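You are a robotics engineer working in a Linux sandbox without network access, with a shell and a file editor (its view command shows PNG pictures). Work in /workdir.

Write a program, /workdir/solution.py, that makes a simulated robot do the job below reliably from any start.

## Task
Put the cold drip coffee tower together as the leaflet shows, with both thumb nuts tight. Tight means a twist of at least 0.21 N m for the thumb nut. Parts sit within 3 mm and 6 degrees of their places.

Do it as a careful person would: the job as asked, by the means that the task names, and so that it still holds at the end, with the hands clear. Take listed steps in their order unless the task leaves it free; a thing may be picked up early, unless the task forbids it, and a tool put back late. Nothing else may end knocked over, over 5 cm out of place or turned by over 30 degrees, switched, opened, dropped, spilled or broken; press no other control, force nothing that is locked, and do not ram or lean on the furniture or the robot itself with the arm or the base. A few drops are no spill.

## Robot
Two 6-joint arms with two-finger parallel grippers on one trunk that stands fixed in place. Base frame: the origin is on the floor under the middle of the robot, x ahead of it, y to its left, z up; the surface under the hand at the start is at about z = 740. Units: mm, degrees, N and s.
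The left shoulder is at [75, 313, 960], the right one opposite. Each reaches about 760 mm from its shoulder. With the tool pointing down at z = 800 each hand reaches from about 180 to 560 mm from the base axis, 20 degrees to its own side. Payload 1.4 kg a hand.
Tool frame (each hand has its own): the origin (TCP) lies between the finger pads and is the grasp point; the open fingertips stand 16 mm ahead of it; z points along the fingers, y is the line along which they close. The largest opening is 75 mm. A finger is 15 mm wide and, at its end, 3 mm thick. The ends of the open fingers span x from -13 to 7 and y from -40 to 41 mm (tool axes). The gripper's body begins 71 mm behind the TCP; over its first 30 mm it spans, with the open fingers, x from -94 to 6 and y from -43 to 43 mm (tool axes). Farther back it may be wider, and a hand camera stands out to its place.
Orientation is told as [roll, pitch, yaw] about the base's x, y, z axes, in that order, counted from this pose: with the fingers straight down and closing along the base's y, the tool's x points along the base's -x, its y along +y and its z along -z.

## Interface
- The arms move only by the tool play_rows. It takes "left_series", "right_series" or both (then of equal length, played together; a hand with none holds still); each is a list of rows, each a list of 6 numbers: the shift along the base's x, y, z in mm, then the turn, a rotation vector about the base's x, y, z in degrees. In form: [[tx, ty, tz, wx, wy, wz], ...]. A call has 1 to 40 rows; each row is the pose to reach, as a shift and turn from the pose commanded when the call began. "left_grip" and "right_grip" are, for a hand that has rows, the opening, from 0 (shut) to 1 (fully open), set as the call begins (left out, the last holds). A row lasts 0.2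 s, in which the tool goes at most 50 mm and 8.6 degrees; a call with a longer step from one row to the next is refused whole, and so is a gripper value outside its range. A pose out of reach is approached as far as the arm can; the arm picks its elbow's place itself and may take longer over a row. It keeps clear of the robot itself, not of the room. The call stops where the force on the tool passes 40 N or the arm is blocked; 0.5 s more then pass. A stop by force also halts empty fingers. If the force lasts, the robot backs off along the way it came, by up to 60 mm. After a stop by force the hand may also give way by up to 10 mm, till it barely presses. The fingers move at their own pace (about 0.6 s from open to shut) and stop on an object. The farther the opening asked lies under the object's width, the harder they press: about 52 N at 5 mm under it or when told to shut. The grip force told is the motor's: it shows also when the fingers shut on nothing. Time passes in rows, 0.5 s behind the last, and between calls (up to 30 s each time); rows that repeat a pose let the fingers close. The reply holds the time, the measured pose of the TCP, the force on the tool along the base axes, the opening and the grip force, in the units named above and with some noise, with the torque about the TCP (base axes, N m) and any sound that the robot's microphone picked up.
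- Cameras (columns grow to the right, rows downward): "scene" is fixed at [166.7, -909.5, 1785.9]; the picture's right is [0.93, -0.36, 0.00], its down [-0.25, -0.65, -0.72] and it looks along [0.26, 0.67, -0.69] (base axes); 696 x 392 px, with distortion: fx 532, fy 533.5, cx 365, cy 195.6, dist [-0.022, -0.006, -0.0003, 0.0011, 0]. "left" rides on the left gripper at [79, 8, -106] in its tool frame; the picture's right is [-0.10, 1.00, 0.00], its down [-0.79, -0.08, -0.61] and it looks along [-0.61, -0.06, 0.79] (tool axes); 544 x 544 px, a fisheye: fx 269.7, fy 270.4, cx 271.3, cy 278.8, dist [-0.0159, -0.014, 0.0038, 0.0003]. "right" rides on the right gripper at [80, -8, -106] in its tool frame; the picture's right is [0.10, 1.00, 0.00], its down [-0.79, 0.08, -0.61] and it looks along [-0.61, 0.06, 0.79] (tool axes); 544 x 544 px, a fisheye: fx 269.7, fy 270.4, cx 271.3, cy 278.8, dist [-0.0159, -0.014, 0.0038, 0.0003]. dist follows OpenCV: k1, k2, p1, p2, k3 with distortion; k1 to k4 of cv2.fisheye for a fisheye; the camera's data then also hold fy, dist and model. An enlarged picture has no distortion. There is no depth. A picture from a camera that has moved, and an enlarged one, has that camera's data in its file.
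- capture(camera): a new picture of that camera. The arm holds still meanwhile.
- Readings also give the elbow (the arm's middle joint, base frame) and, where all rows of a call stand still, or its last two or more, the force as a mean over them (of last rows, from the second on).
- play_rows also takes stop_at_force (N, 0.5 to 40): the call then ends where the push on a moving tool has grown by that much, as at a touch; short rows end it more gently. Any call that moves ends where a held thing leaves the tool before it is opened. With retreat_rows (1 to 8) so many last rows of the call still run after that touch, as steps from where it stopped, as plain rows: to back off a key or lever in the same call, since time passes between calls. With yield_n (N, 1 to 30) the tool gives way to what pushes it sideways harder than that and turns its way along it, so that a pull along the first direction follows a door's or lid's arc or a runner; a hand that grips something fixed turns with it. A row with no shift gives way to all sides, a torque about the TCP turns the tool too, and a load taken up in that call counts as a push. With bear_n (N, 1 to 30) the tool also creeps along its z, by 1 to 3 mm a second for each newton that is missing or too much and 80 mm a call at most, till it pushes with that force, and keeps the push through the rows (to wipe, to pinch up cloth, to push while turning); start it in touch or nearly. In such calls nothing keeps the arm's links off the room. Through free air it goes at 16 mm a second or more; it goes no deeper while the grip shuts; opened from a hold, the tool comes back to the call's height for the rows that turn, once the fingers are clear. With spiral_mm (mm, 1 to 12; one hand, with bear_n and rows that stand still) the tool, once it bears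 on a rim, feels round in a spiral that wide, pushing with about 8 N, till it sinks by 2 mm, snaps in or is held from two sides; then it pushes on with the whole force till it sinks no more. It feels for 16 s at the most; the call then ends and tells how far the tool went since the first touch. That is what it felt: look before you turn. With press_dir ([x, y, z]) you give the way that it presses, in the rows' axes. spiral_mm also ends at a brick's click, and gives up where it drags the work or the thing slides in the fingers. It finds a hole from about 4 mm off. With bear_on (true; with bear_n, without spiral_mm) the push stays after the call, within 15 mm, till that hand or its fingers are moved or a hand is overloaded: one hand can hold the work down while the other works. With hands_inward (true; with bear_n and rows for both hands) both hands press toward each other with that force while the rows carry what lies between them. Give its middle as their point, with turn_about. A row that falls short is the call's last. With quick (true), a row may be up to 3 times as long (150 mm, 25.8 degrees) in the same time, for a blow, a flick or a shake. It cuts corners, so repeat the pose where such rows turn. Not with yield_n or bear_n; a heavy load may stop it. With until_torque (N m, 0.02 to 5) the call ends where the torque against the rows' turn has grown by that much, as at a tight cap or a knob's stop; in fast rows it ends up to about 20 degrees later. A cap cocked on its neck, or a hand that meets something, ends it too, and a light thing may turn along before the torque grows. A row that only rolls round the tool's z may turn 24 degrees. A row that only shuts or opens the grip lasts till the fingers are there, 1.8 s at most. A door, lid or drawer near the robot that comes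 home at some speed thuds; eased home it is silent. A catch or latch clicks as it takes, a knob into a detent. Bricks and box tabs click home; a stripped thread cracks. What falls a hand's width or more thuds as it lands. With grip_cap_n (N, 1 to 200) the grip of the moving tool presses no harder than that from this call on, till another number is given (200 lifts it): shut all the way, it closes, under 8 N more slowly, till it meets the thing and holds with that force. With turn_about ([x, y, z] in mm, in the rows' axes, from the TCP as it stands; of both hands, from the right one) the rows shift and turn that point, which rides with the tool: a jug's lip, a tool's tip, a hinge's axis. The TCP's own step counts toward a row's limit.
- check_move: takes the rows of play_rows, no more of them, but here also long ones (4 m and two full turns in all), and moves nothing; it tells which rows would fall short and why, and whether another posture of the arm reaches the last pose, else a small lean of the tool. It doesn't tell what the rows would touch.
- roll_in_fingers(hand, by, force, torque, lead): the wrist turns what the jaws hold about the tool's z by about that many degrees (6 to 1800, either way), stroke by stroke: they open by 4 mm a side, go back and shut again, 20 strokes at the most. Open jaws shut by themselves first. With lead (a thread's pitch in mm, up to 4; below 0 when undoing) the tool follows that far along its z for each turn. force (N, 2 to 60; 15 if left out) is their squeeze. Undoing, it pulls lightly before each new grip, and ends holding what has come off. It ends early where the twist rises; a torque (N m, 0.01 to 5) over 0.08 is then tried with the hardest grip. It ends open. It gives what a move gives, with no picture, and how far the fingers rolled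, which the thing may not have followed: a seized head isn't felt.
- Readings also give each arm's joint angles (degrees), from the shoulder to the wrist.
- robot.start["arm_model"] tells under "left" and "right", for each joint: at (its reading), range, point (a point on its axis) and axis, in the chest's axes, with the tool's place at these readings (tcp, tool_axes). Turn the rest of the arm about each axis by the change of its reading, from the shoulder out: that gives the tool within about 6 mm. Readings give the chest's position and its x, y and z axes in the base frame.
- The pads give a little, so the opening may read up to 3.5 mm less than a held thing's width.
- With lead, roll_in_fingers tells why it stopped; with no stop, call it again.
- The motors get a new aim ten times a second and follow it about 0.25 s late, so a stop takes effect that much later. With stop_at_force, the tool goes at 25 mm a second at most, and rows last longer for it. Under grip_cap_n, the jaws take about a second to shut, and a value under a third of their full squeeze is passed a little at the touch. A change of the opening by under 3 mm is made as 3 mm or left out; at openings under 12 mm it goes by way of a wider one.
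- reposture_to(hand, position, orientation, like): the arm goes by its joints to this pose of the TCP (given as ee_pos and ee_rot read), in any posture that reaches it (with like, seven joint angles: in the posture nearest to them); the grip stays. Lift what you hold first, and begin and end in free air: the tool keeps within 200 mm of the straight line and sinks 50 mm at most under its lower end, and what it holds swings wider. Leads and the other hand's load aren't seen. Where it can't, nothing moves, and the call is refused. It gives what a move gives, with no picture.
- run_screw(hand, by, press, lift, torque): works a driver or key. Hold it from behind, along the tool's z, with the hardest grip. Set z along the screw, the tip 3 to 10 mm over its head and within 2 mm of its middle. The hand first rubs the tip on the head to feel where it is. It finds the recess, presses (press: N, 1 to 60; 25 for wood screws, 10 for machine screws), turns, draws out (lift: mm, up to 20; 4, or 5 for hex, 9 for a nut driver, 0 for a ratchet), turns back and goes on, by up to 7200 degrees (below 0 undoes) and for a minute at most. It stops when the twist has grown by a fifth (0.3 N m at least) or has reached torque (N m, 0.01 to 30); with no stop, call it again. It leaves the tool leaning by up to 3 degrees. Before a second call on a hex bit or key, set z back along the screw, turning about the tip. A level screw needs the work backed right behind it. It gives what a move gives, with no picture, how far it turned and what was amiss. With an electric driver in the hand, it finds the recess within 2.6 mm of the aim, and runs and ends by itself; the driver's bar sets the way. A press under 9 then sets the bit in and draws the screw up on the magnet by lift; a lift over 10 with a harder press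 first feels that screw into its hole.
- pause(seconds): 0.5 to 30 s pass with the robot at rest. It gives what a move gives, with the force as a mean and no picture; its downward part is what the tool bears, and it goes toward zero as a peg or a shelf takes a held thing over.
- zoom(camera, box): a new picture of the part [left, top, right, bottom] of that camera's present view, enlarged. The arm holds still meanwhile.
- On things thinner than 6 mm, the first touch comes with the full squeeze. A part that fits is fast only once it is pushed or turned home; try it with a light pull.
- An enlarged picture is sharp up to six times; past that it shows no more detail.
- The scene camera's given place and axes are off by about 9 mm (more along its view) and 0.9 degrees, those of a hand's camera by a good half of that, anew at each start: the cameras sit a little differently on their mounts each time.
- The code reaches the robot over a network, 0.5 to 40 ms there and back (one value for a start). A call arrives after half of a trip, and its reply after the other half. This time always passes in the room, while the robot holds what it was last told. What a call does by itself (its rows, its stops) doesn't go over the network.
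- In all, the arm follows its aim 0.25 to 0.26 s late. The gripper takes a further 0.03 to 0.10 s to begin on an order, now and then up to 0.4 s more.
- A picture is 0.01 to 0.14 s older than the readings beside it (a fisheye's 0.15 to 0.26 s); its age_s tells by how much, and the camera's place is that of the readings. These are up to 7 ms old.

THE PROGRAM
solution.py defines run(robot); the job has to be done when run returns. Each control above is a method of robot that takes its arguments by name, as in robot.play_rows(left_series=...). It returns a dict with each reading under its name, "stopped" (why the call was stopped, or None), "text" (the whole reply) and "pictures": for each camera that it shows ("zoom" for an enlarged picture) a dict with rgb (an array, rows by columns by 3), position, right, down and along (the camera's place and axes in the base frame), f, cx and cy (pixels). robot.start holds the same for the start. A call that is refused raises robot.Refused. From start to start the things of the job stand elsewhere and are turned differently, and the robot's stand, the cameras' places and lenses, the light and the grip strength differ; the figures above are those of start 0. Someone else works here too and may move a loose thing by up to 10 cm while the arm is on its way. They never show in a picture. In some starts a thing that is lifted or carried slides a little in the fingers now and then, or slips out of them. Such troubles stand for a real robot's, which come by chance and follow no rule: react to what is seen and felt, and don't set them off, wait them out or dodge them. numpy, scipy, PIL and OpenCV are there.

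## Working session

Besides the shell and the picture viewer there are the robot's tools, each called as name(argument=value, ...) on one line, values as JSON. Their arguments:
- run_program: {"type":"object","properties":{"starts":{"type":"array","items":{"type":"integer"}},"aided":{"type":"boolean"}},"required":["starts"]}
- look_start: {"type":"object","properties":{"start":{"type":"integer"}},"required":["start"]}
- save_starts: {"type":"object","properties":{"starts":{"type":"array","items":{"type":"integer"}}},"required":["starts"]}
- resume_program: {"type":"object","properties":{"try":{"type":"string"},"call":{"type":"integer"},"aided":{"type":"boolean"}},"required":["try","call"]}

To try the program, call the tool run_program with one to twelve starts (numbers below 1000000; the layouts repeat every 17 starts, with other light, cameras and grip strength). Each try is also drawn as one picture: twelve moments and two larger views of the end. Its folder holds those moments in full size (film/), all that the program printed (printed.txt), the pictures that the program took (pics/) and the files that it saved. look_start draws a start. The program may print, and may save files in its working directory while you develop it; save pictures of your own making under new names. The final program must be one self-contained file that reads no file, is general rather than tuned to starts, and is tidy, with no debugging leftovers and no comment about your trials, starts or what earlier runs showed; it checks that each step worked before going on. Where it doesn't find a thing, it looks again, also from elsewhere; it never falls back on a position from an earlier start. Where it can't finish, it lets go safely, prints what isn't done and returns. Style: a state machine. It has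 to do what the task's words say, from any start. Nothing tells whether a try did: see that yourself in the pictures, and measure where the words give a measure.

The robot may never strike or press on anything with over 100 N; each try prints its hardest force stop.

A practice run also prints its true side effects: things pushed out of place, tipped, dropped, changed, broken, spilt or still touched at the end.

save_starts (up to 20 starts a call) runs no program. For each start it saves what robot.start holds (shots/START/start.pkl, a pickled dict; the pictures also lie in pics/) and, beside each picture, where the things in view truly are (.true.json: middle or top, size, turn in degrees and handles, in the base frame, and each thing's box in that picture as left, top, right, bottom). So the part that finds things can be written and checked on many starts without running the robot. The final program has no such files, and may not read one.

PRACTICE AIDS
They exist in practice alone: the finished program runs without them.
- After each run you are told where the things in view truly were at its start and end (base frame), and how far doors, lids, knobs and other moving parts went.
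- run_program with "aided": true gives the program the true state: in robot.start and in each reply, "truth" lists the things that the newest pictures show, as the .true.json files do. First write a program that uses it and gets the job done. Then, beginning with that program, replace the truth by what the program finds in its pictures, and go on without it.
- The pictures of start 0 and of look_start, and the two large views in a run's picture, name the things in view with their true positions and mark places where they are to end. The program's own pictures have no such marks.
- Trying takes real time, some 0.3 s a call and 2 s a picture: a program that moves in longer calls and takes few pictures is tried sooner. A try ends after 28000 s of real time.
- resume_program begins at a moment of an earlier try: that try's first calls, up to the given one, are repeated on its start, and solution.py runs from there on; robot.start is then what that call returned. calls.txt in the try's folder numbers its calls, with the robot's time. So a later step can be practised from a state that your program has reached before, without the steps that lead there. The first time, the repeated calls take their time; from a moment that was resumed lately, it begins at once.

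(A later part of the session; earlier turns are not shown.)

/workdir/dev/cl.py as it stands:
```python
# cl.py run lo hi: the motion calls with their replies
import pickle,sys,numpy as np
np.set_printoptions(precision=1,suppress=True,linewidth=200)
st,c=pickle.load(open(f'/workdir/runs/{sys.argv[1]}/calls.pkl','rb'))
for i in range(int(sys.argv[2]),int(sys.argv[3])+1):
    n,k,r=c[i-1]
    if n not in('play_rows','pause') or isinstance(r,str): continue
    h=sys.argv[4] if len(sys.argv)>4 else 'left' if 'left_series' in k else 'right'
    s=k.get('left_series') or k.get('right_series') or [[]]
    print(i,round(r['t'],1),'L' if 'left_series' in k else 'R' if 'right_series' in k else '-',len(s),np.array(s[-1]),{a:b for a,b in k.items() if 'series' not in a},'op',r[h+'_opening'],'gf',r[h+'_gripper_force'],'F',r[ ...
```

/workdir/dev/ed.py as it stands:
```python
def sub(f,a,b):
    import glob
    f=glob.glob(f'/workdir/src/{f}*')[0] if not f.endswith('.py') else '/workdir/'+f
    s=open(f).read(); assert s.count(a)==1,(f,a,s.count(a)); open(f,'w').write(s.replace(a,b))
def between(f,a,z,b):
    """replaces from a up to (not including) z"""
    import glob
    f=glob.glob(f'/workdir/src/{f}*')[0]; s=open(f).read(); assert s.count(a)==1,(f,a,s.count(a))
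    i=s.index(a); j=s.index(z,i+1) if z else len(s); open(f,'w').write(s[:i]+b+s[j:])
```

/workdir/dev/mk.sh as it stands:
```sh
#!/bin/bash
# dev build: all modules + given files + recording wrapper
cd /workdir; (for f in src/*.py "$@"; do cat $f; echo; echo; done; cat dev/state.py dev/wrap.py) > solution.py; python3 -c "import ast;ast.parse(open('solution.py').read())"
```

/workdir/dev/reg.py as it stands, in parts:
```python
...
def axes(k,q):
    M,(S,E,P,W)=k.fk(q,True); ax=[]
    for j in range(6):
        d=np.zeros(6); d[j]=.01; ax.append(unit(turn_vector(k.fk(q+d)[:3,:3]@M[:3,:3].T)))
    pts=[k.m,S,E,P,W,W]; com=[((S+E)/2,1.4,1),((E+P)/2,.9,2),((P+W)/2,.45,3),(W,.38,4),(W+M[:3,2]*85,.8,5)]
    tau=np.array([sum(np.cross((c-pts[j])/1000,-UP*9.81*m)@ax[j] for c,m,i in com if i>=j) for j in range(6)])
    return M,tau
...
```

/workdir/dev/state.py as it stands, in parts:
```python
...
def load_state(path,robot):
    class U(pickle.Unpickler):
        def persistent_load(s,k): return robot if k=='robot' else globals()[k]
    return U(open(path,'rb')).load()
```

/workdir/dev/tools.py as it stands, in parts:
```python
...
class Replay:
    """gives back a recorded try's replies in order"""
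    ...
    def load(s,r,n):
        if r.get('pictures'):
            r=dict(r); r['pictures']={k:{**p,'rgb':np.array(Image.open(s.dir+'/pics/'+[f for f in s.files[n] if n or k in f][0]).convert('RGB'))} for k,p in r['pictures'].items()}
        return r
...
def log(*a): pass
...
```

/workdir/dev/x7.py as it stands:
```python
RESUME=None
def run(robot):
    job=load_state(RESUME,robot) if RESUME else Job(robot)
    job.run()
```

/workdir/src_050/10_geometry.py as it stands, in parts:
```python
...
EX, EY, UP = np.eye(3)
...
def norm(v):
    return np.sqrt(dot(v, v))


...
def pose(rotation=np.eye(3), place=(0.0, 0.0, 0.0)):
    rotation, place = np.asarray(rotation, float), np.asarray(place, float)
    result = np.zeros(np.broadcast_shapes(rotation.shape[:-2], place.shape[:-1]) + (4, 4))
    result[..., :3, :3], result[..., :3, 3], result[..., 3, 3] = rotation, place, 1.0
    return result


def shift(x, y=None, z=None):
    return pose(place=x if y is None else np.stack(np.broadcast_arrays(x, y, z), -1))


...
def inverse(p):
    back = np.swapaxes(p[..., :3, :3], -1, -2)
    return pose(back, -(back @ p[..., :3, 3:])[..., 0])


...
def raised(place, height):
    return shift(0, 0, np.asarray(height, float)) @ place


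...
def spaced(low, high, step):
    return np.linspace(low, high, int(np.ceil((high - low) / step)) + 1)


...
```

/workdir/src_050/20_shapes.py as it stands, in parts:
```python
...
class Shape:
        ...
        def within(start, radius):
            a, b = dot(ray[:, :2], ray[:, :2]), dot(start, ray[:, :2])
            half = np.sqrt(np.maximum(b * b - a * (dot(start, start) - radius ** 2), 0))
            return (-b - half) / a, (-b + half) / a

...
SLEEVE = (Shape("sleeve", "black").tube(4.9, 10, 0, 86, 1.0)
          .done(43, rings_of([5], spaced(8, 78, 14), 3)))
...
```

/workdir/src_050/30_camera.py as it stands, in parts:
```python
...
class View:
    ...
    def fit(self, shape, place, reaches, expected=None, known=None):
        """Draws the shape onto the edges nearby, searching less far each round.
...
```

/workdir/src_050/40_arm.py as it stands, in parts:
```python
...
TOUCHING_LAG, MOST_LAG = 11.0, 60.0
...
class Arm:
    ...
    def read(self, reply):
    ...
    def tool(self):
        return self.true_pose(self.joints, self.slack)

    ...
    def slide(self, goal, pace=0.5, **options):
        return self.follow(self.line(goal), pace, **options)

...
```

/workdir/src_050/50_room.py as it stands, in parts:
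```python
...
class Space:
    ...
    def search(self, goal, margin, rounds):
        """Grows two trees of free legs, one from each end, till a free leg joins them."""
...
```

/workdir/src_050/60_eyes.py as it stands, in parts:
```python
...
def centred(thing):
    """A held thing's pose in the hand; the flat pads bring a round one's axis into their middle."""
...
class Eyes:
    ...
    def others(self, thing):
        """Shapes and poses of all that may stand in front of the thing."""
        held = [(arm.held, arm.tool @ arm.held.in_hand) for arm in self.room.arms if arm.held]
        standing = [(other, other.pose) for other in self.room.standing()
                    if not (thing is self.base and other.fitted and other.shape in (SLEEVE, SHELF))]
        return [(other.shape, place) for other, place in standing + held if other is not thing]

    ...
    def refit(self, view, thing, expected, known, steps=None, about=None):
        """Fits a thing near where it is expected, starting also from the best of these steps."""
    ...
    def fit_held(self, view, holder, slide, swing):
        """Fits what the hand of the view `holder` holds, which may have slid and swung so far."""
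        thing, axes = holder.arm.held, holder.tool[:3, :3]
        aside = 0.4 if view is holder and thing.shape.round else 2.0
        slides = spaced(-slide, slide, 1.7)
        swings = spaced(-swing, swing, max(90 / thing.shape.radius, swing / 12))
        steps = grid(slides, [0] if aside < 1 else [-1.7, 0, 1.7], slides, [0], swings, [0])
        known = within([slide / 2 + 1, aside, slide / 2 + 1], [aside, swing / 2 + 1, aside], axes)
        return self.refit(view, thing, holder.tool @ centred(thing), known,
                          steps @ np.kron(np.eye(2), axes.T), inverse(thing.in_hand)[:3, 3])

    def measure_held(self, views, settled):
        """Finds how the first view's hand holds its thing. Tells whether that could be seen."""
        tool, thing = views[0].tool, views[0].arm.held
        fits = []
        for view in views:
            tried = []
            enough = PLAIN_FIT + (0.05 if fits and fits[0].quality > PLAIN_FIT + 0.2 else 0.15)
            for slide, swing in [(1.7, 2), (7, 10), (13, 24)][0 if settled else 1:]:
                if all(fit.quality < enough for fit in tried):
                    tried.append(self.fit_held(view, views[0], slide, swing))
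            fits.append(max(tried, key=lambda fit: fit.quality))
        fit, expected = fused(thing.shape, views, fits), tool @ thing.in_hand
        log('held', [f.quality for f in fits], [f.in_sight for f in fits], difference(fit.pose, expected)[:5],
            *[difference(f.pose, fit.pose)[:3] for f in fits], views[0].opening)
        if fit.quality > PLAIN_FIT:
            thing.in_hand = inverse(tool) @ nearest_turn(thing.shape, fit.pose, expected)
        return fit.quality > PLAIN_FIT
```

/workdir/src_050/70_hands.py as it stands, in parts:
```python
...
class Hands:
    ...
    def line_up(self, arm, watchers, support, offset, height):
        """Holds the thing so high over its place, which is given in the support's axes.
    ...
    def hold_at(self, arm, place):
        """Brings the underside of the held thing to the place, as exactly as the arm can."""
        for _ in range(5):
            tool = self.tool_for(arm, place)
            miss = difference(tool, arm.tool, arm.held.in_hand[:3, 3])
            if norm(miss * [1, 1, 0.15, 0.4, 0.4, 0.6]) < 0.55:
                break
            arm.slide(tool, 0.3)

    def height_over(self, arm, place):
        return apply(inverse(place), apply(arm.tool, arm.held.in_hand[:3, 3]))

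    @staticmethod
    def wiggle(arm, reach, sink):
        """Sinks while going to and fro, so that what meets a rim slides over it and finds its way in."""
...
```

View /workdir/dev/m.png

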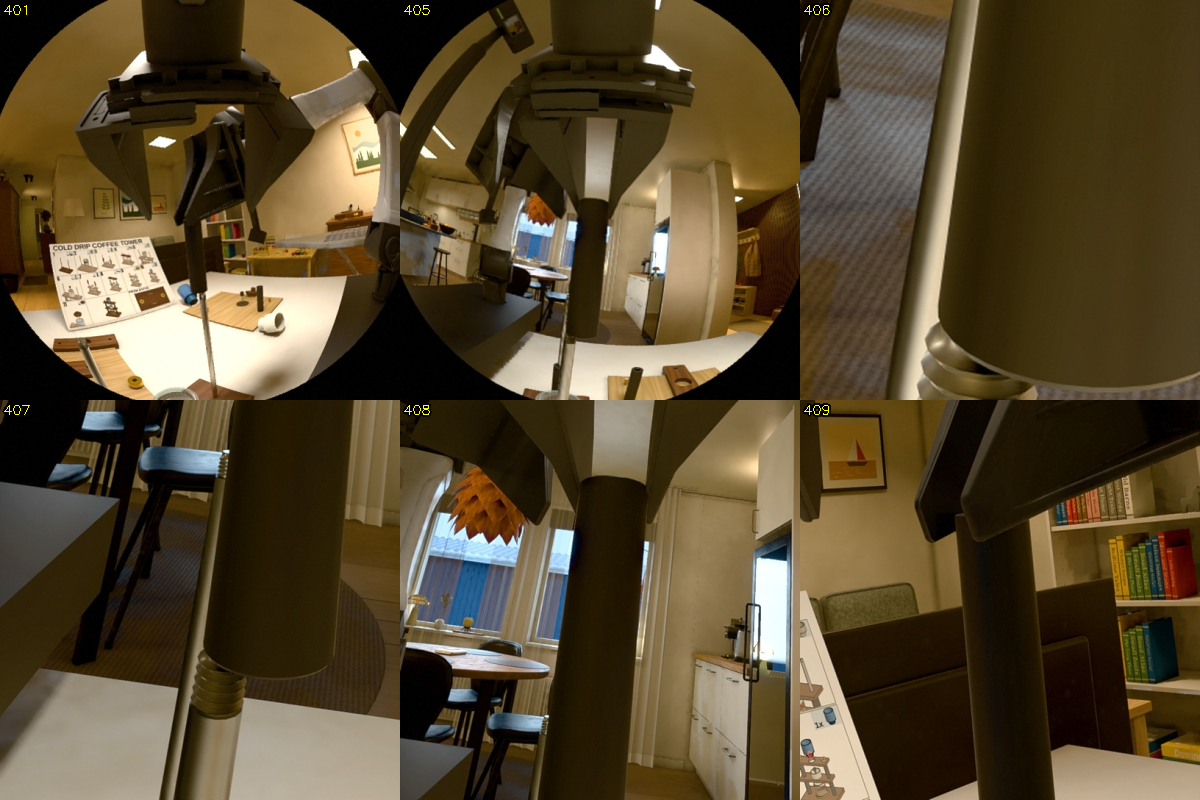

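```bash
cd /workdir && cat dev/lib.py dev/state.py; cat src/30_camera.py
```

```text
import glob,pickle,json,sys,time,os
for _f in sorted(glob.glob('/workdir/src/*.py')): exec(compile(open(_f).read(),_f,'exec'))
exec(compile(open('/workdir/dev/tools.py').read(),'tools','exec'))
import pickle
def save_state(obj,path):
    G=globals(); named={id(v):k for k,v in G.items() if (isinstance(v,Shape) and len(k)>2 and k.isupper()) or (isinstance(v,type) and v.__module__==Shape.__module__)}
    class P(pickle.Pickler):
        def persistent_id(s,o): return 'robot' if type(o).__name__ in('_Recorder','Replay','Fake') else named.get(id(o))
    with open(path,'wb') as f: P(f).dump(obj)
def load_state(path,robot):
    class U(pickle.Unpickler):
        def persistent_load(s,k): return robot if k=='robot' else globals()[k]
    return U(open(path,'rb')).load()
# ----------------------------------------------------------------------------------------------
# Cameras, and fitting shapes to the edges in their pictures.
# ----------------------------------------------------------------------------------------------

Fit = namedtuple("Fit", "pose quality in_sight firmness")


def sample(image, pixels):
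    """The image's values at an array of pixels."""
    flat = pixels.reshape(len(pixels), -1, 2).astype(np.float32)
    values = cv2.remap(image, flat, None, cv2.INTER_LINEAR, borderMode=cv2.BORDER_REPLICATE)
    return values.reshape(pixels.shape[:-1] + (-1,))


class Picture:
    """One picture and its lens. Points are given in the camera's axes."""

    def __init__(self, data):
        self.rgb = np.asarray(data["rgb"])
        self.size = np.array(self.rgb.shape[1::-1])
        self.focal = np.array([data["f"], data.get("fy", data["f"])])
        self.centre = np.array([data["cx"], data["cy"]]) - 0.5
        self.fisheye, self.distortion = data.get("model") == "fisheye", data.get("dist")
        u, _, v = np.linalg.svd(np.stack([data["right"], data["down"], data["along"]], 1))
        self.told = pose(u @ v, data["position"])

    def project(self, points):
        k = self.distortion
        if self.fisheye:
            off = np.hypot(points[..., 0], points[..., 1]) + 1e-9
            angle = np.arctan2(off, points[..., 2])
            square = np.minimum(angle * angle, 1.7)
            bent = angle * (1 + square * (k[0] + square * (k[1] + square * (k[2] + square * k[3]))))
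            flat = points[..., :2] * (bent / off)[..., None]
        else:
            flat = points[..., :2] / np.maximum(points[..., 2:], 1e-3)
        return flat * self.focal + self.centre

    def shows(self, pixels, margin=2):
        inside = (pixels >= margin) & (pixels <= self.size - 1 - margin)
        inside = inside[..., 0] & inside[..., 1]
        if self.fisheye:
            inside &= norm(pixels - self.centre) < 1.04 * self.focal[0] - margin
        return inside

    @lru_cache(maxsize=30)
    def blurred(self, blur):
        return cv2.GaussianBlur(self.rgb.astype(np.float32), (0, 0), blur)

    @lru_cache(maxsize=12)
    def slopes(self, blur):
        """The way across the edge at each pixel, as a vector of twice its angle, less shading."""
        level = np.log(self.blurred(0.8 * blur) + 25)
        x, y = (cv2.Sobel(level, cv2.CV_32F, *order) / 8 for order in ((1, 0), (0, 1)))
        doubled = np.stack([(x * x - y * y).sum(2), (2 * x * y).sum(2)], -1)
        strength = (np.sqrt(norm(doubled)) * blur)[..., None]
        strength[~self.shows(np.indices(self.size).T)] = 0
        field = unit(doubled * 1e8) * strength / (strength + 0.025)
        return field - 0.8 * cv2.GaussianBlur(field, (0, 0), 2 * blur)

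    def edges_near(self, points, along, outward, reach):
        """For each point, its three strongest edges within reach: how far out, and how strong."""
        pixels = self.project(points)
        tangent = unit(self.project(points + along * 0.1) - pixels)
        normal = tangent[:, ::-1] * [-1, 1]
        scale = dot(self.project(points + outward * 0.1) - pixels, normal) * 10
        span = max(reach * np.median(np.abs(scale)), 2.5)
        step = max(1.0, span / 14)
        offsets = np.arange(-int(span / step) - 3, int(span / step) + 4) * step
        line = pixels[:, None] + normal[:, None] * offsets[:, None]
        image = self.blurred(0.7 if step < 1.5 else 1.5 if step < 3 else 3.0)
        profile = sum(sample(image, line + tangent[:, None] * aside * step)
                      for aside in (-1.5, 0, 1.5)) / 3
        change = norm(profile[:, 2:] - profile[:, :-2])
        before, here, after = change[:, :-2], change[:, 1:-1], change[:, 2:]
        peak = (here >= before) & (here > after) & self.shows(line[:, 2:-2])
        strength = peak * here / (profile[:, 2:-2].mean(2) + 30)
        finer = (0.5 * (before - after) / np.minimum(before - 2 * here + after, -1e-6))
        places = (offsets[2:-2] + step * finer.clip(-0.5, 0.5)) / scale[:, None]
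        best = np.argsort(-strength, 1)[:, :3]
        return (np.take_along_axis(places, best, 1), np.take_along_axis(strength, best, 1),
                1 / np.abs(scale))


class View:
    """What a hand's camera shows from one place: the whole picture and enlarged parts of it."""

    def __init__(self, arm):
        self.arm = arm
        self.whole = Picture(arm.robot.capture(camera=arm.name)["pictures"][arm.name])
        self.pictures = [self.whole]
        arm.note(self.whole.told @ inverse(arm.mount))
        self.joints, self.slack, self.opening = arm.joints, arm.slack, arm.opening
        self.in_front, self.other_hand = [], (arm.twin.tool, arm.twin.opening)
        self.locate()

    def locate(self, correction=np.eye(4)):
        """Works out where the hand and the camera were, by what is known of the arm now."""
        self.correction, self.tool = correction, correction @ self.arm.true_pose(self.joints, self.slack)
        self.camera = self.tool @ self.arm.true_mount()
        self.eye, self.to_camera = self.camera[:3, 3], inverse(self.camera)

    def pixels(self, points):
        return self.whole.project(apply(self.to_camera, points))

    def enlarge(self, points, margin=4):
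        """Takes an enlarged picture of the points, as far as they are in the field of view."""
        pixels = self.pixels(points)
        pixels = pixels[self.whole.shows(pixels)]
        if len(pixels):
            self.enlarge_box(*(pixels.min(0) - margin), *(pixels.max(0) + margin + 1))

    def enlarge_box(self, *box):
        box = np.clip(box, 0, np.tile(self.whole.size, 2)).astype(int).tolist()
        try:
            reply = self.arm.robot.zoom(camera=self.arm.name, box=box)
        except self.arm.robot.Refused:
            return
        enlarged = self.pictures[:-1] + [Picture(reply["pictures"]["zoom"])]
        self.pictures = sorted(enlarged, key=lambda picture: -picture.focal[0]) + [self.whole]

    def behind(self, points, shape, place, grown=1.0):
        """Which points a thing hides."""
        sight, to_thing = points - self.eye, apply(place, shape.middle) - self.eye
        past = to_thing @ to_thing - (shape.radius + 4) ** 2
        hidden = (sight @ to_thing) ** 2 > past * dot(sight, sight)
        if hidden.any():
            own = inverse(place)
            hidden[hidden] = shape.hides(apply(own, points[hidden]), apply(own, self.eye), grown)
        return hidden

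    def open_to(self, points, things=None):
        """Which points are in the picture and hidden neither by the hand nor by other things."""
        free = self.whole.shows(self.pixels(points))
        for hand in ((self.tool, self.opening), self.other_hand):
            free[free] = ~hand_hides(points[free], self.eye, *hand)
        for shape, place in self.in_front if things is None else things:
            free &= ~self.behind(points, shape, place)
        return free

    def outline(self, shape, place):
        """The shape's edges in sight, in the base frame, and the share of them that this is."""
        points, along, outward, weight = shape.outline(apply(inverse(place), self.eye))
        points, back = apply(place, points), place[:3, :3].T
        keep = np.ones(len(points), bool) if shape.name == "fingers" else self.open_to(points)
        return (Outline(points[keep], along[keep] @ back, outward[keep] @ back, weight[keep]),
                weight[keep].sum() / max(weight.sum(), 1e-6))

    def support(self, outline, motions, blur, offsets=0.0):
        """How well the whole picture's edges suit an outline, after each motion or offset."""
        some = np.linspace(0, len(outline.points) - 1, min(len(outline.points), 110)).astype(int)
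        points, along, _, weight = (column[some] for column in outline)
        pixels = self.whole.project(apply(motions, points))
        x, y = unit(self.whole.project(apply(motions, points + along * 0.1)) - pixels).T
        doubled = np.stack([y * y - x * x, -2 * x * y]).T * weight[:, None] / weight.sum()
        return np.einsum("...ij,...ij", sample(self.whole.slopes(blur), pixels + offsets), doubled)

    def match(self, shape, place, steps, blur, about=None):
        """The poses that the steps lead to, and the support of each."""
        places = nudged(place, steps, shape.middle if about is None else about)
        outline, _ = self.outline(shape, place)
        if len(outline.points) < 8:
            return places, np.zeros(len(places))
        motions = np.array_split(self.to_camera @ places @ inverse(place), len(places) // 4000 + 1)
        return places, np.concatenate([self.support(outline, some, blur) for some in motions])

    def measure(self, outline, reach):
        """edges_near for each point of an outline, from the sharpest picture that shows it."""
        points = apply(self.to_camera, outline.points)
        along, outward = (v @ self.camera[:3, :3] for v in (outline.along, outline.outward))
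        places, strength = np.zeros((2, len(points), 3))
        pixel, left = np.ones(len(points)), np.ones(len(points), bool)
        for picture in self.pictures:
            if not left.any():
                break
            i = np.flatnonzero(left & picture.shows(picture.project(points), 4))
            if len(i):
                left[i] = False
                places[i], strength[i], pixel[i] = picture.edges_near(points[i], along[i],
                                                                      outward[i], reach)
        return places, strength, pixel

    def fit(self, shape, place, reaches, expected=None, known=None):
        """Draws the shape onto the edges nearby, searching less far each round.

        expected and known, a matrix from within(), tell where it is thought to be beforehand.
        """
        known = within(30, 30) if known is None else known
        for reach in reaches:
            outline, in_sight = self.outline(shape, place)
            if len(outline.points) < 12:
                return Fit(place, 0.0, in_sight, 0 * known)
            places, strength, pixel = self.measure(outline, reach)
            lever = outline.points - apply(place, shape.middle)
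            effect = np.hstack([outline.outward, np.radians(cross(lever, outline.outward))])
            noise = np.hypot(0.35 * pixel, 0.12)[:, None]
            trust = strength / (strength + 0.12) * np.sqrt(
                strength / np.maximum(strength.max(1, keepdims=True), 1e-6))
            wanted = difference(place if expected is None else expected, place, shape.middle)
            step = np.zeros(6)
            for share in (0.6, 0.45, 0.3, 0.22, 0.15, 0.15):
                width = np.maximum(np.maximum(reach, 2.5 * pixel[:, None]) * share, 1.3 * noise)
                miss = places - (effect @ step)[:, None]
                pull = trust / (1 + (miss / width) ** 2 / 2) ** 2
                chosen = np.arange(len(miss)), pull.argmax(1)
                weight = pull[chosen] * outline.weight / noise[:, 0] ** 2
                firmness = (effect.T * weight) @ effect
                step += np.linalg.solve(firmness + known + 0.01 * np.eye(6),
                                        effect.T @ (weight * miss[chosen]) + known @ (wanted - step))
            place = nudged(place, step, shape.middle)
        found = (strength / (strength + 0.06) * np.exp(-(miss / noise) ** 2 / 8)).max(1)
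        return Fit(place, found @ outline.weight / outline.weight.sum(), in_sight, firmness)


def within(shifts, turns, axes=np.eye(3)):
    """The firmness of a pose that is known to so many mm and degrees along these axes."""
    spread = np.r_[np.broadcast_to(shifts, 3), np.broadcast_to(turns, 3)]
    axes = np.kron(np.eye(2), axes)
    return axes / spread ** 2 @ axes.T


def scatter(fit, floor):
    """The covariance of a fit, which is no firmer than floor."""
    return 4 * np.linalg.inv(fit.firmness + 1e-3 * np.eye(6)) + np.linalg.inv(floor)


def trust(shape, view, fit):
    """The firmness of a fit, which is surest across the line of sight."""
    sight, axis = apply(fit.pose, shape.middle) - view.eye, fit.pose[:3, 2]
    floor = within([0.15, 0.15, 0.015 * norm(sight)], [0.5, 0.5, 0.2], turn_onto(UP, unit(sight)))
    if shape.round:
        aside = unit(cross(axis, sight))
        floor[3:, 3:] = within(1, [2, 0.3, 1], np.stack([aside, cross(axis, aside), axis], 1))[3:, 3:]
        fit = fit._replace(firmness=fit.firmness + np.outer(*[np.r_[0, 0, 0, axis]] * 2))
    return np.linalg.inv(scatter(fit, floor))


def fused(shape, views, fits):
    """One pose from the fits in several views, leaving out those far from the best."""
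    best = max(fits, key=lambda fit: fit.quality * min(1.0, 0.6 + fit.in_sight))
    firmness, pull = 1e-6 * np.eye(6), np.zeros(6)
    for view, fit in zip(views, fits):
        off = difference(nearest_turn(shape, fit.pose, best.pose), best.pose, shape.middle)
        if norm(off[:3]) < 40:
            weight = trust(shape, view, fit) * (fit.quality / max(best.quality, 0.01)) ** 6
            firmness, pull = firmness + weight, pull + weight @ off
    return best._replace(pose=nudged(best.pose, np.linalg.solve(firmness, pull), shape.middle))
```

```bash
cd /workdir && grep -n "class Replay" -A32 dev/tools.py | cut -c1-220; grep -n "^def " dev/tools.py
```

```text
28:class Replay:
29-    """gives back a recorded try's replies in order"""
30-    class Refused(Exception): pass
31-    def __init__(s,run):
32-        s.dir=f'/workdir/runs/{run}'; st,s.calls=pickle.load(open(s.dir+'/calls.pkl','rb')); s.i=0
33-        s.files={}
34-        for f in sorted(os.listdir(s.dir+'/pics'),key=lambda f:(int(f.split('_')[0]),f)):
35-            if f.endswith('.png'): s.files.setdefault(int(f.split('_')[0]),[]).append(f)
36-        s.files=dict(zip([0]*bool(st.get('pictures'))+[i+1 for i,c in enumerate(s.calls) if not isinstance(c[2],str) and c[2].get('pictures')],s.files.values()))
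37-        s.start=s.load(st,0)
38-    def load(s,r,n):
39-        if r.get('pictures'):
40-            r=dict(r); r['pictures']={k:{**p,'rgb':np.array(Image.open(s.dir+'/pics/'+[f for f in s.files[n] if n or k in f][0]).convert('RGB'))} for k,p in r['pictures'].items()}
41-        return r
42-    def __getattr__(s,name):
43-        def call(**kw):
44-            if s.i>=len(s.calls): raise EOFError
45-            n,k,r=s.calls[s.i]; s.i+=1
46-            assert n==name,(s.i,n,name)
47-            if isinstance(r,str): raise s.Refused(r)
48-            return s.load(r,s.i)
49-        return call
50-def log(*a): pass
51-NAMES={'dripper base':BASE,'dripper shelf':SHELF,'pillar sleeve':SLEEVE,'thumb nut':NUT,'small carafe':CARAFE,'filter cup':CUP,'dripper tank':TANK,'coffee sieve':SIEVE,'knobbed lid':LID}
52-def truth_of(layout):
53-    T={}
54-    for c in ['scene','left','right']:
55-        for t in json.load(open(f'/workdir/shots/{layout%17}/pics/000_{c}.true.json'))['things']: T[(t['name'],tuple(t['centre']))]=t
56-    return list(T.values())
57-def true_pose(t):
58-    if 'board' in t['name']: return BOARD,shift(*t['centre'][:2],740)@spin(t['yaw'])
59-    S=NAMES[t['name']]; return S,shift(t['centre'])@spin(t['yaw'])@shift(0,0,-S.height/2)
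60-def start_view(s,hand):
4:def draw(view,pic,items,scale=1,gamma=.8):
13:def crop(view,shape,X,size=300,pts=None):
18:def label(im,t): cv2.putText(im,t,(3,14),0,.45,(0,0,0),3); cv2.putText(im,t,(3,14),0,.45,(255,255,0),1); return im
19:def sheet(ims,cols,path='/workdir/dev/m.png'):
25:def reading(hand,M,opening=75):
50:def log(*a): pass
52:def truth_of(layout):
57:def true_pose(t):
60:def start_view(s,hand):
66:def checkpoint(o): pass
68:def replay_from(run_,call):
```

```bash
cd /workdir && export OMP_NUM_THREADS=1 OPENBLAS_NUM_THREADS=1; sed -n 68,80p dev/tools.py; cat > dev/tax.py <<'E'
exec(open('/workdir/dev/lib.py').read()); exec(open('/workdir/dev/state.py').read())
import re
np.set_printoptions(precision=1,suppress=True,linewidth=200)
class Done(Exception): pass
orig=Eyes.measure_held
def mh(self,views,settled):
    thing=views[0].arm.held; old=thing.in_hand.copy()
    orig(self,views,settled); X=views[0].tool@thing.in_hand
    print(tag,'slid',(inverse(old)@thing.in_hand)[2,3].round(1))
    for v in views:
        v.in_front=self.others(thing); row=[]
        for z in range(-24,13,3):
            S=X@shift(0,0,z); f=v.fit(SLEEVE,S,(4,2.5,1.5,1,.7),S,within([2,2,2],[3,3,3]))
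            row.append(int(f.quality*100))
        print('    ',v.arm.name[0],row,'best',-24+3*int(np.argmax(row)))
    raise Done
Eyes.measure_held=mh
for d in sys.argv[1:]:
    L=open(f'/workdir/runs/{d}/log.txt').read().split('\n'); last=''
    for l in L:
        if '] move ' in l: last=l
        if '-- LINE_UP' in l and 'sleeve' in last:
            n=int(l[1:].split()[0]); tag=f'{d} {n}'
            rp=Replay(d); rp.i=n; job=load_state(f'/workdir/runs/{d}/state_{n}.pkl',rp)
            try: job.line_up()
            except Done: pass
            except AssertionError as e: print(tag,'diverged',e)
E
(python3 dev/tax.py 050_start127 050_start87 > /tmp/a.txt 2>&1 &  python3 dev/tax.py 050_start99 050_start88 > /tmp/b.txt 2>&1; wait); cat /tmp/a.txt /tmp/b.txt
```

```text
def replay_from(run_,call):
    """Replay of a run from its last checkpoint at or before the call; sets RESUME"""
    global RESUME
    d='/workdir/runs/'+run_; rp=Replay(run_); rp.first=0; RESUME=None
    if os.path.exists(d+'/from.txt'): RESUME=open(d+'/from.txt').read(); rp.first=int(RESUME.split('_')[-1][:-4])
    ns=[n for n in (int(f[6:-4]) for f in os.listdir(d) if f.startswith('state_')) if n<=call]
    if ns: RESUME=f'{d}/state_{max(ns)}.pkl'; rp.i=max(ns)-rp.first
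    return rp
050_start127 301 slid 1.1
     l [39, 64, 37, 53, 58, 46, 43, 91, 91, 91, 50, 44, 65] best -3
     r [53, 59, 54, 58, 60, 61, 56, 81, 83, 80, 67, 54, 53] best 0
050_start127 395 slid 4.7
     r [86, 85, 63, 67, 75, 60, 73, 56, 68, 53, 69, 63, 69] best -24
     l [88, 89, 82, 79, 78, 76, 59, 69, 72, 72, 69, 68, 66] best -21
050_start127 415 slid -3.3
     r [88, 88, 84, 63, 76, 74, 75, 74, 77, 70, 64, 61, 67] best -24
     l [50, 52, 50, 46, 49, 49, 48, 48, 48, 45, 43, 45, 46] best -21
050_start127 441 slid -7.3
     r [54, 51, 45, 55, 69, 57, 56, 48, 75, 68, 49, 48, 48] best 0
     l [60, 65, 69, 80, 81, 81, 70, 72, 69, 68, 68, 61, 61] best -12
050_start127 823 slid -1.0
     l [55, 53, 55, 53, 58, 64, 63, 88, 88, 88, 61, 69, 80] best -3
     r [67, 67, 65, 70, 74, 76, 78, 94, 93, 91, 83, 82, 81] best -3
050_start127 894 slid -16.6
     r [39, 42, 52, 49, 47, 66, 67, 87, 80, 80, 46, 65, 60] best -3
     l [54, 56, 58, 67, 67, 80, 81, 90, 89, 88, 83, 82, 82] best -3
050_start87 308 slid 0.2
     r [72, 70, 70, 72, 67, 78, 61, 91, 91, 91, 70, 80, 85] best -3
     l [62, 63, 64, 69, 65, 57, 73, 87, 86, 85, 74, 68, 70] best -3
050_start87 374 slid -0.1
     r [39, 68, 63, 75, 58, 76, 71, 93, 93, 93, 62, 85, 88] best -3
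     l [60, 57, 65, 69, 65, 70, 67, 83, 83, 84, 66, 63, 58] best 3
050_start87 794 slid 0.2
     l [60, 58, 61, 55, 46, 62, 75, 75, 90, 75, 55, 67, 77] best 0
     r [73, 72, 78, 80, 80, 84, 84, 94, 94, 92, 88, 86, 87] best -3
050_start87 861 slid -0.3
     l [46, 53, 57, 61, 55, 63, 58, 82, 81, 82, 60, 51, 65] best -3
     r [72, 76, 71, 71, 69, 63, 82, 88, 87, 84, 67, 77, 69] best -3
050_start99 382 slid 0.5
     l [70, 69, 46, 58, 75, 73, 75, 88, 88, 88, 52, 73, 75] best -3
     r [56, 59, 66, 64, 67, 69, 67, 79, 80, 79, 69, 66, 68] best 0
050_start99 470 slid 0.2
     l [52, 51, 47, 43, 67, 67, 72, 69, 76, 74, 68, 65, 66] best 0
     r [67, 65, 61, 64, 51, 72, 73, 83, 83, 85, 71, 61, 61] best 3
050_start99 835 slid 0.3
     r [52, 48, 64, 67, 70, 72, 57, 86, 86, 86, 59, 71, 70] best -3
     l [43, 44, 46, 52, 52, 51, 52, 59, 70, 70, 58, 53, 61] best 0
050_start99 905 slid -0.7
     r [61, 66, 66, 57, 69, 65, 57, 75, 91, 76, 60, 79, 79] best 0
     l [61, 66, 65, 62, 71, 81, 88, 88, 87, 86, 78, 81, 78] best -6
050_start88 315 slid -0.5
     r [61, 63, 53, 62, 57, 58, 55, 63, 89, 89, 57, 47, 66] best 0
     l [59, 60, 57, 67, 67, 67, 71, 79, 80, 81, 66, 67, 66] best 3
050_start88 387 slid -5.1
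     l [61, 50, 47, 73, 69, 48, 49, 85, 85, 56, 72, 78, 76] best -3
     r [53, 51, 61, 63, 62, 66, 67, 78, 75, 75, 58, 64, 59] best -3
050_start88 702 slid 0.2
     r [51, 56, 53, 43, 53, 61, 58, 83, 84, 83, 72, 73, 65] best 0
     l [49, 50, 49, 55, 54, 58, 57, 74, 70, 70, 62, 57, 67] best -3
050_start88 761 slid -0.9
     l [54, 50, 56, 50, 55, 57, 51, 78, 77, 51, 57, 60, 72] best -3
     r [73, 72, 72, 76, 78, 82, 85, 94, 93, 92, 85, 84, 84] best -3
```

```bash
cd /workdir && export OMP_NUM_THREADS=1 OPENBLAS_NUM_THREADS=1; python3 - <<'E'
exec(open('/workdir/dev/ed.py').read())
sub('60','''        return self.refit(view, thing, holder.tool @ centred(thing), known,
                          steps @ np.kron(np.eye(2), axes.T), inverse(thing.in_hand)[:3, 3])
''','''        fit = self.refit(view, thing, holder.tool @ centred(thing), known,
                         steps @ np.kron(np.eye(2), axes.T), inverse(thing.in_hand)[:3, 3])
        return self.by_its_ends(view, fit) if thing.shape is SLEEVE else fit

    @staticmethod
    def by_its_ends(view, fit):
        """A sleeve's long edges fit wherever it has slid to, so its ends are looked for all along them."""
        starts = fit.pose @ shift(np.outer(spaced(-24, 12, 4), UP))
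        best = max((view.fit(SLEEVE, start, (4, 2.5, 1.5, 1, 0.7), start, within(2, 3)) for start in starts),
                   key=lambda fit: fit.quality)
        return best if best.quality > fit.quality + 0.05 else fit
''')
sub('60',"(7, 10), (13, 24)]","(7, 10), (18, 24)]")
sub('70','''        """Brings the underside of the held thing to the place, as exactly as the arm can."""
        for _ in range(5):''','''        """Brings the underside of the held thing to the place, unless it meets something."""
        free = arm.lag
        for _ in range(5):''')
sub('70','''                break
            arm.slide(tool, 0.3)
''','''                break
            arm.slide(tool, 0.3)
            if norm((arm.lag - free)[:3]) > 2 * TOUCHING_LAG:
                log('held thing touching', arm.lag - free)
                arm.slide(raised(arm.tool, 8), 0.3, lag=free)
                break
''')
E
grep -n "def shift" -A6 src/10*.py; (python3 dev/tax.py 050_start127 > /tmp/a.txt 2>&1 &  python3 dev/tax.py 050_start99 > /tmp/b.txt 2>&1; wait); grep -v "^ " /tmp/a.txt /tmp/b.txt; python3 - <<'E'
import pickle
st,c=pickle.load(open('/workdir/runs/050_start87/calls.pkl','rb')); print(c[585][2]['text'][:600])
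E
```

```text
55:def shift(x, y=None, z=None):
56-    return pose(place=x if y is None else np.stack(np.broadcast_arrays(x, y, z), -1))
57-
58-
59-def spin(angle, axis=UP):
60-    return pose(turn(np.multiply.outer(angle, axis)))
61-
/tmp/a.txt:050_start127 301 slid 1.1
/tmp/a.txt:050_start127 395 slid -20.3
/tmp/a.txt:050_start127 415 slid -22.4
/tmp/a.txt:050_start127 441 slid -19.4
/tmp/a.txt:050_start127 823 slid -1.0
/tmp/a.txt:050_start127 894 slid -16.5
/tmp/b.txt:050_start99 382 slid 0.5
/tmp/b.txt:050_start99 470 slid 0.2
/tmp/b.txt:050_start99 835 slid 0.3
/tmp/b.txt:050_start99 905 slid -0.7
t: 571.1
left_ee_pos: [306.0, -14.1, 897.4]
left_ee_rot: [0.1, -25.3, -32.4]
left_force: [-0.2, 0.3, -1.2]
left_moment: [0.0, 0.01, -0.03]
left_opening: 12.8
left_gripper_force: 0.0
left_joint angles: [53.6, 17.6, 0.0, 104.0, 34.7, 98.9, 19.4]
left_elbow: [119.0, 219.9, 1212.0]
right_ee_pos: [720.9, -237.4, 761.5]
right_ee_rot: [16.8, -40.3, -8.8]
right_force: [-0.7, 0.3, 3.1]
right_moment: [-0.14, -0.02, -0.08]
right_opening: 59.4
right_gripper_force: 0.0
right_joint angles: [2.5, 87.0, 0.0, 18.5, 32.2, 80.7, 8.8]
right_elbow: [342.8, -288.0, 974.0]
right hand out of reach, approached as far 
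```

```bash
cd /workdir && python3 - <<'E'
exec(open('/workdir/dev/ed.py').read())
sub('60',"np.outer(spaced(-24, 12, 4), UP))","np.outer(spaced(-24, 12, 4), UP * np.sign(fit.pose[2, 2])))")
E
python3 dev/cl.py 050_start127 393 397 | cut -c1-150;  python3 dev/cl.py 050_start127 892 897 | cut -c1-150; python3 - <<'E'
import re,glob
for d in sorted(glob.glob('/workdir/runs/04[4-8]_*')+glob.glob('/workdir/runs/050_*')):
    out=[];name=None
    for l in open(d+'/log.txt'):
        m=re.search(r'\] take (.*?) (left|right) pitch (\S+)',l)
        if m: name=m.group(1).split()[-1][:3]+m.group(2)[0]+m.group(3)[:-2]
        m=re.search(r'\] held \[.*?\] \[.*?\] \[(.*?)\]',l)
        if m and name:
            v=list(map(float,m.group(1).split()))
            if abs(v[2])>5: out.append(f'{name}:{v[2]:.0f}')
        if 'slipped' in l: out.append(f'{name}:OUT')
    print(d.split('/')[-1],*out)
E
```

```text
393 325.4 R 2 [ 0.2  2.2  0.1  0.1  0.1 -0.2] {} op 42.2 gf 0.1 F [-1.2, -0.2, 0.8]  
394 326.7 R 2 [0. 0. 0. 0. 0. 0.] {'grip_cap_n': 200, 'right_grip': 0.0} op 18.6 gf 54.3 F [-0.2, -0.2, 0.7]  
395 328.8 R 8 [-0.1  0.1 41.7 -0.1 -0.1  0. ] {} op 18.2 gf 54.3 F [0.3, -0.7, -1.4]  
397 333.1 R 17 [-125.   420.8  199.    -2.5    0.9   82.1] {} op 18.2 gf 54.3 F [2.2, 0.1, 0.5]  
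892 727.7 R 2 [ 1.  -1.3  0.8  0.1 -0.3 -0.2] {} op 42.2 gf 0.1 F [-0.8, 1.1, 0.7]  
893 728.9 R 2 [0. 0. 0. 0. 0. 0.] {'grip_cap_n': 200, 'right_grip': 0.0} op 17.9 gf 53.6 F [-1.0, 1.0, -0.2]  
894 731.0 R 8 [ 0.1 -0.  42.9 -0.  -0.1 -0. ] {} op 17.5 gf 53.8 F [1.2, -1.3, -2.0]  
896 734.7 R 15 [-121.1  347.6  204.9    1.3   -0.3   65.7] {} op 17.5 gf 54.7 F [-1.9, -1.1, -1.8]  
044_start51
044_start54 nutl45:-6
044_start55 slel72:11 sler70:OUT cupr30:OUT sier10:8
044_start56 cupl20:6 shel36:OUT
044_start67
044_start84
045_start55 carr10:-6 cupr40:-6 tanr50:-8
045_start58
045_start64
045_start71 cupr40:OUT nutr25:OUT nutl105:-5 nutl45:-6
045_start73 carr0:-11 nutr25:OUT
045_start76
046_start52
046_start53 cupr120:6
046_start57
046_start60 slel72:-9
046_start61
046_start81 sler72:-6
047_start62 cupr40:-12
047_start63 nutl25:OUT
047_start65 sher30:OUT
047_start66
047_start68 cupr30:OUT shel30:OUT
047_start93 shel30:OUT
048_start110
048_start69
048_start70 cupr120:6
048_start78 tanr50:-6
048_start82 sher22:OUT
048_start85
050_start102
050_start127 sler72:-7 cupr20:-5 sler48:-17 nutr25:OUT
050_start87
050_start88 slel72:-5
050_start89
050_start99
```

```bash
cd /workdir && bash dev/mk.sh dev/x7.py && python3 dev/final.py /tmp/final.py | tail -3; df -h /workdir | tail -1
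```

```text
undefined set()
never used set() set() set() set()
3037 lines; 0 over 110
/dev/vda        252G   24G   59G  29% /
```

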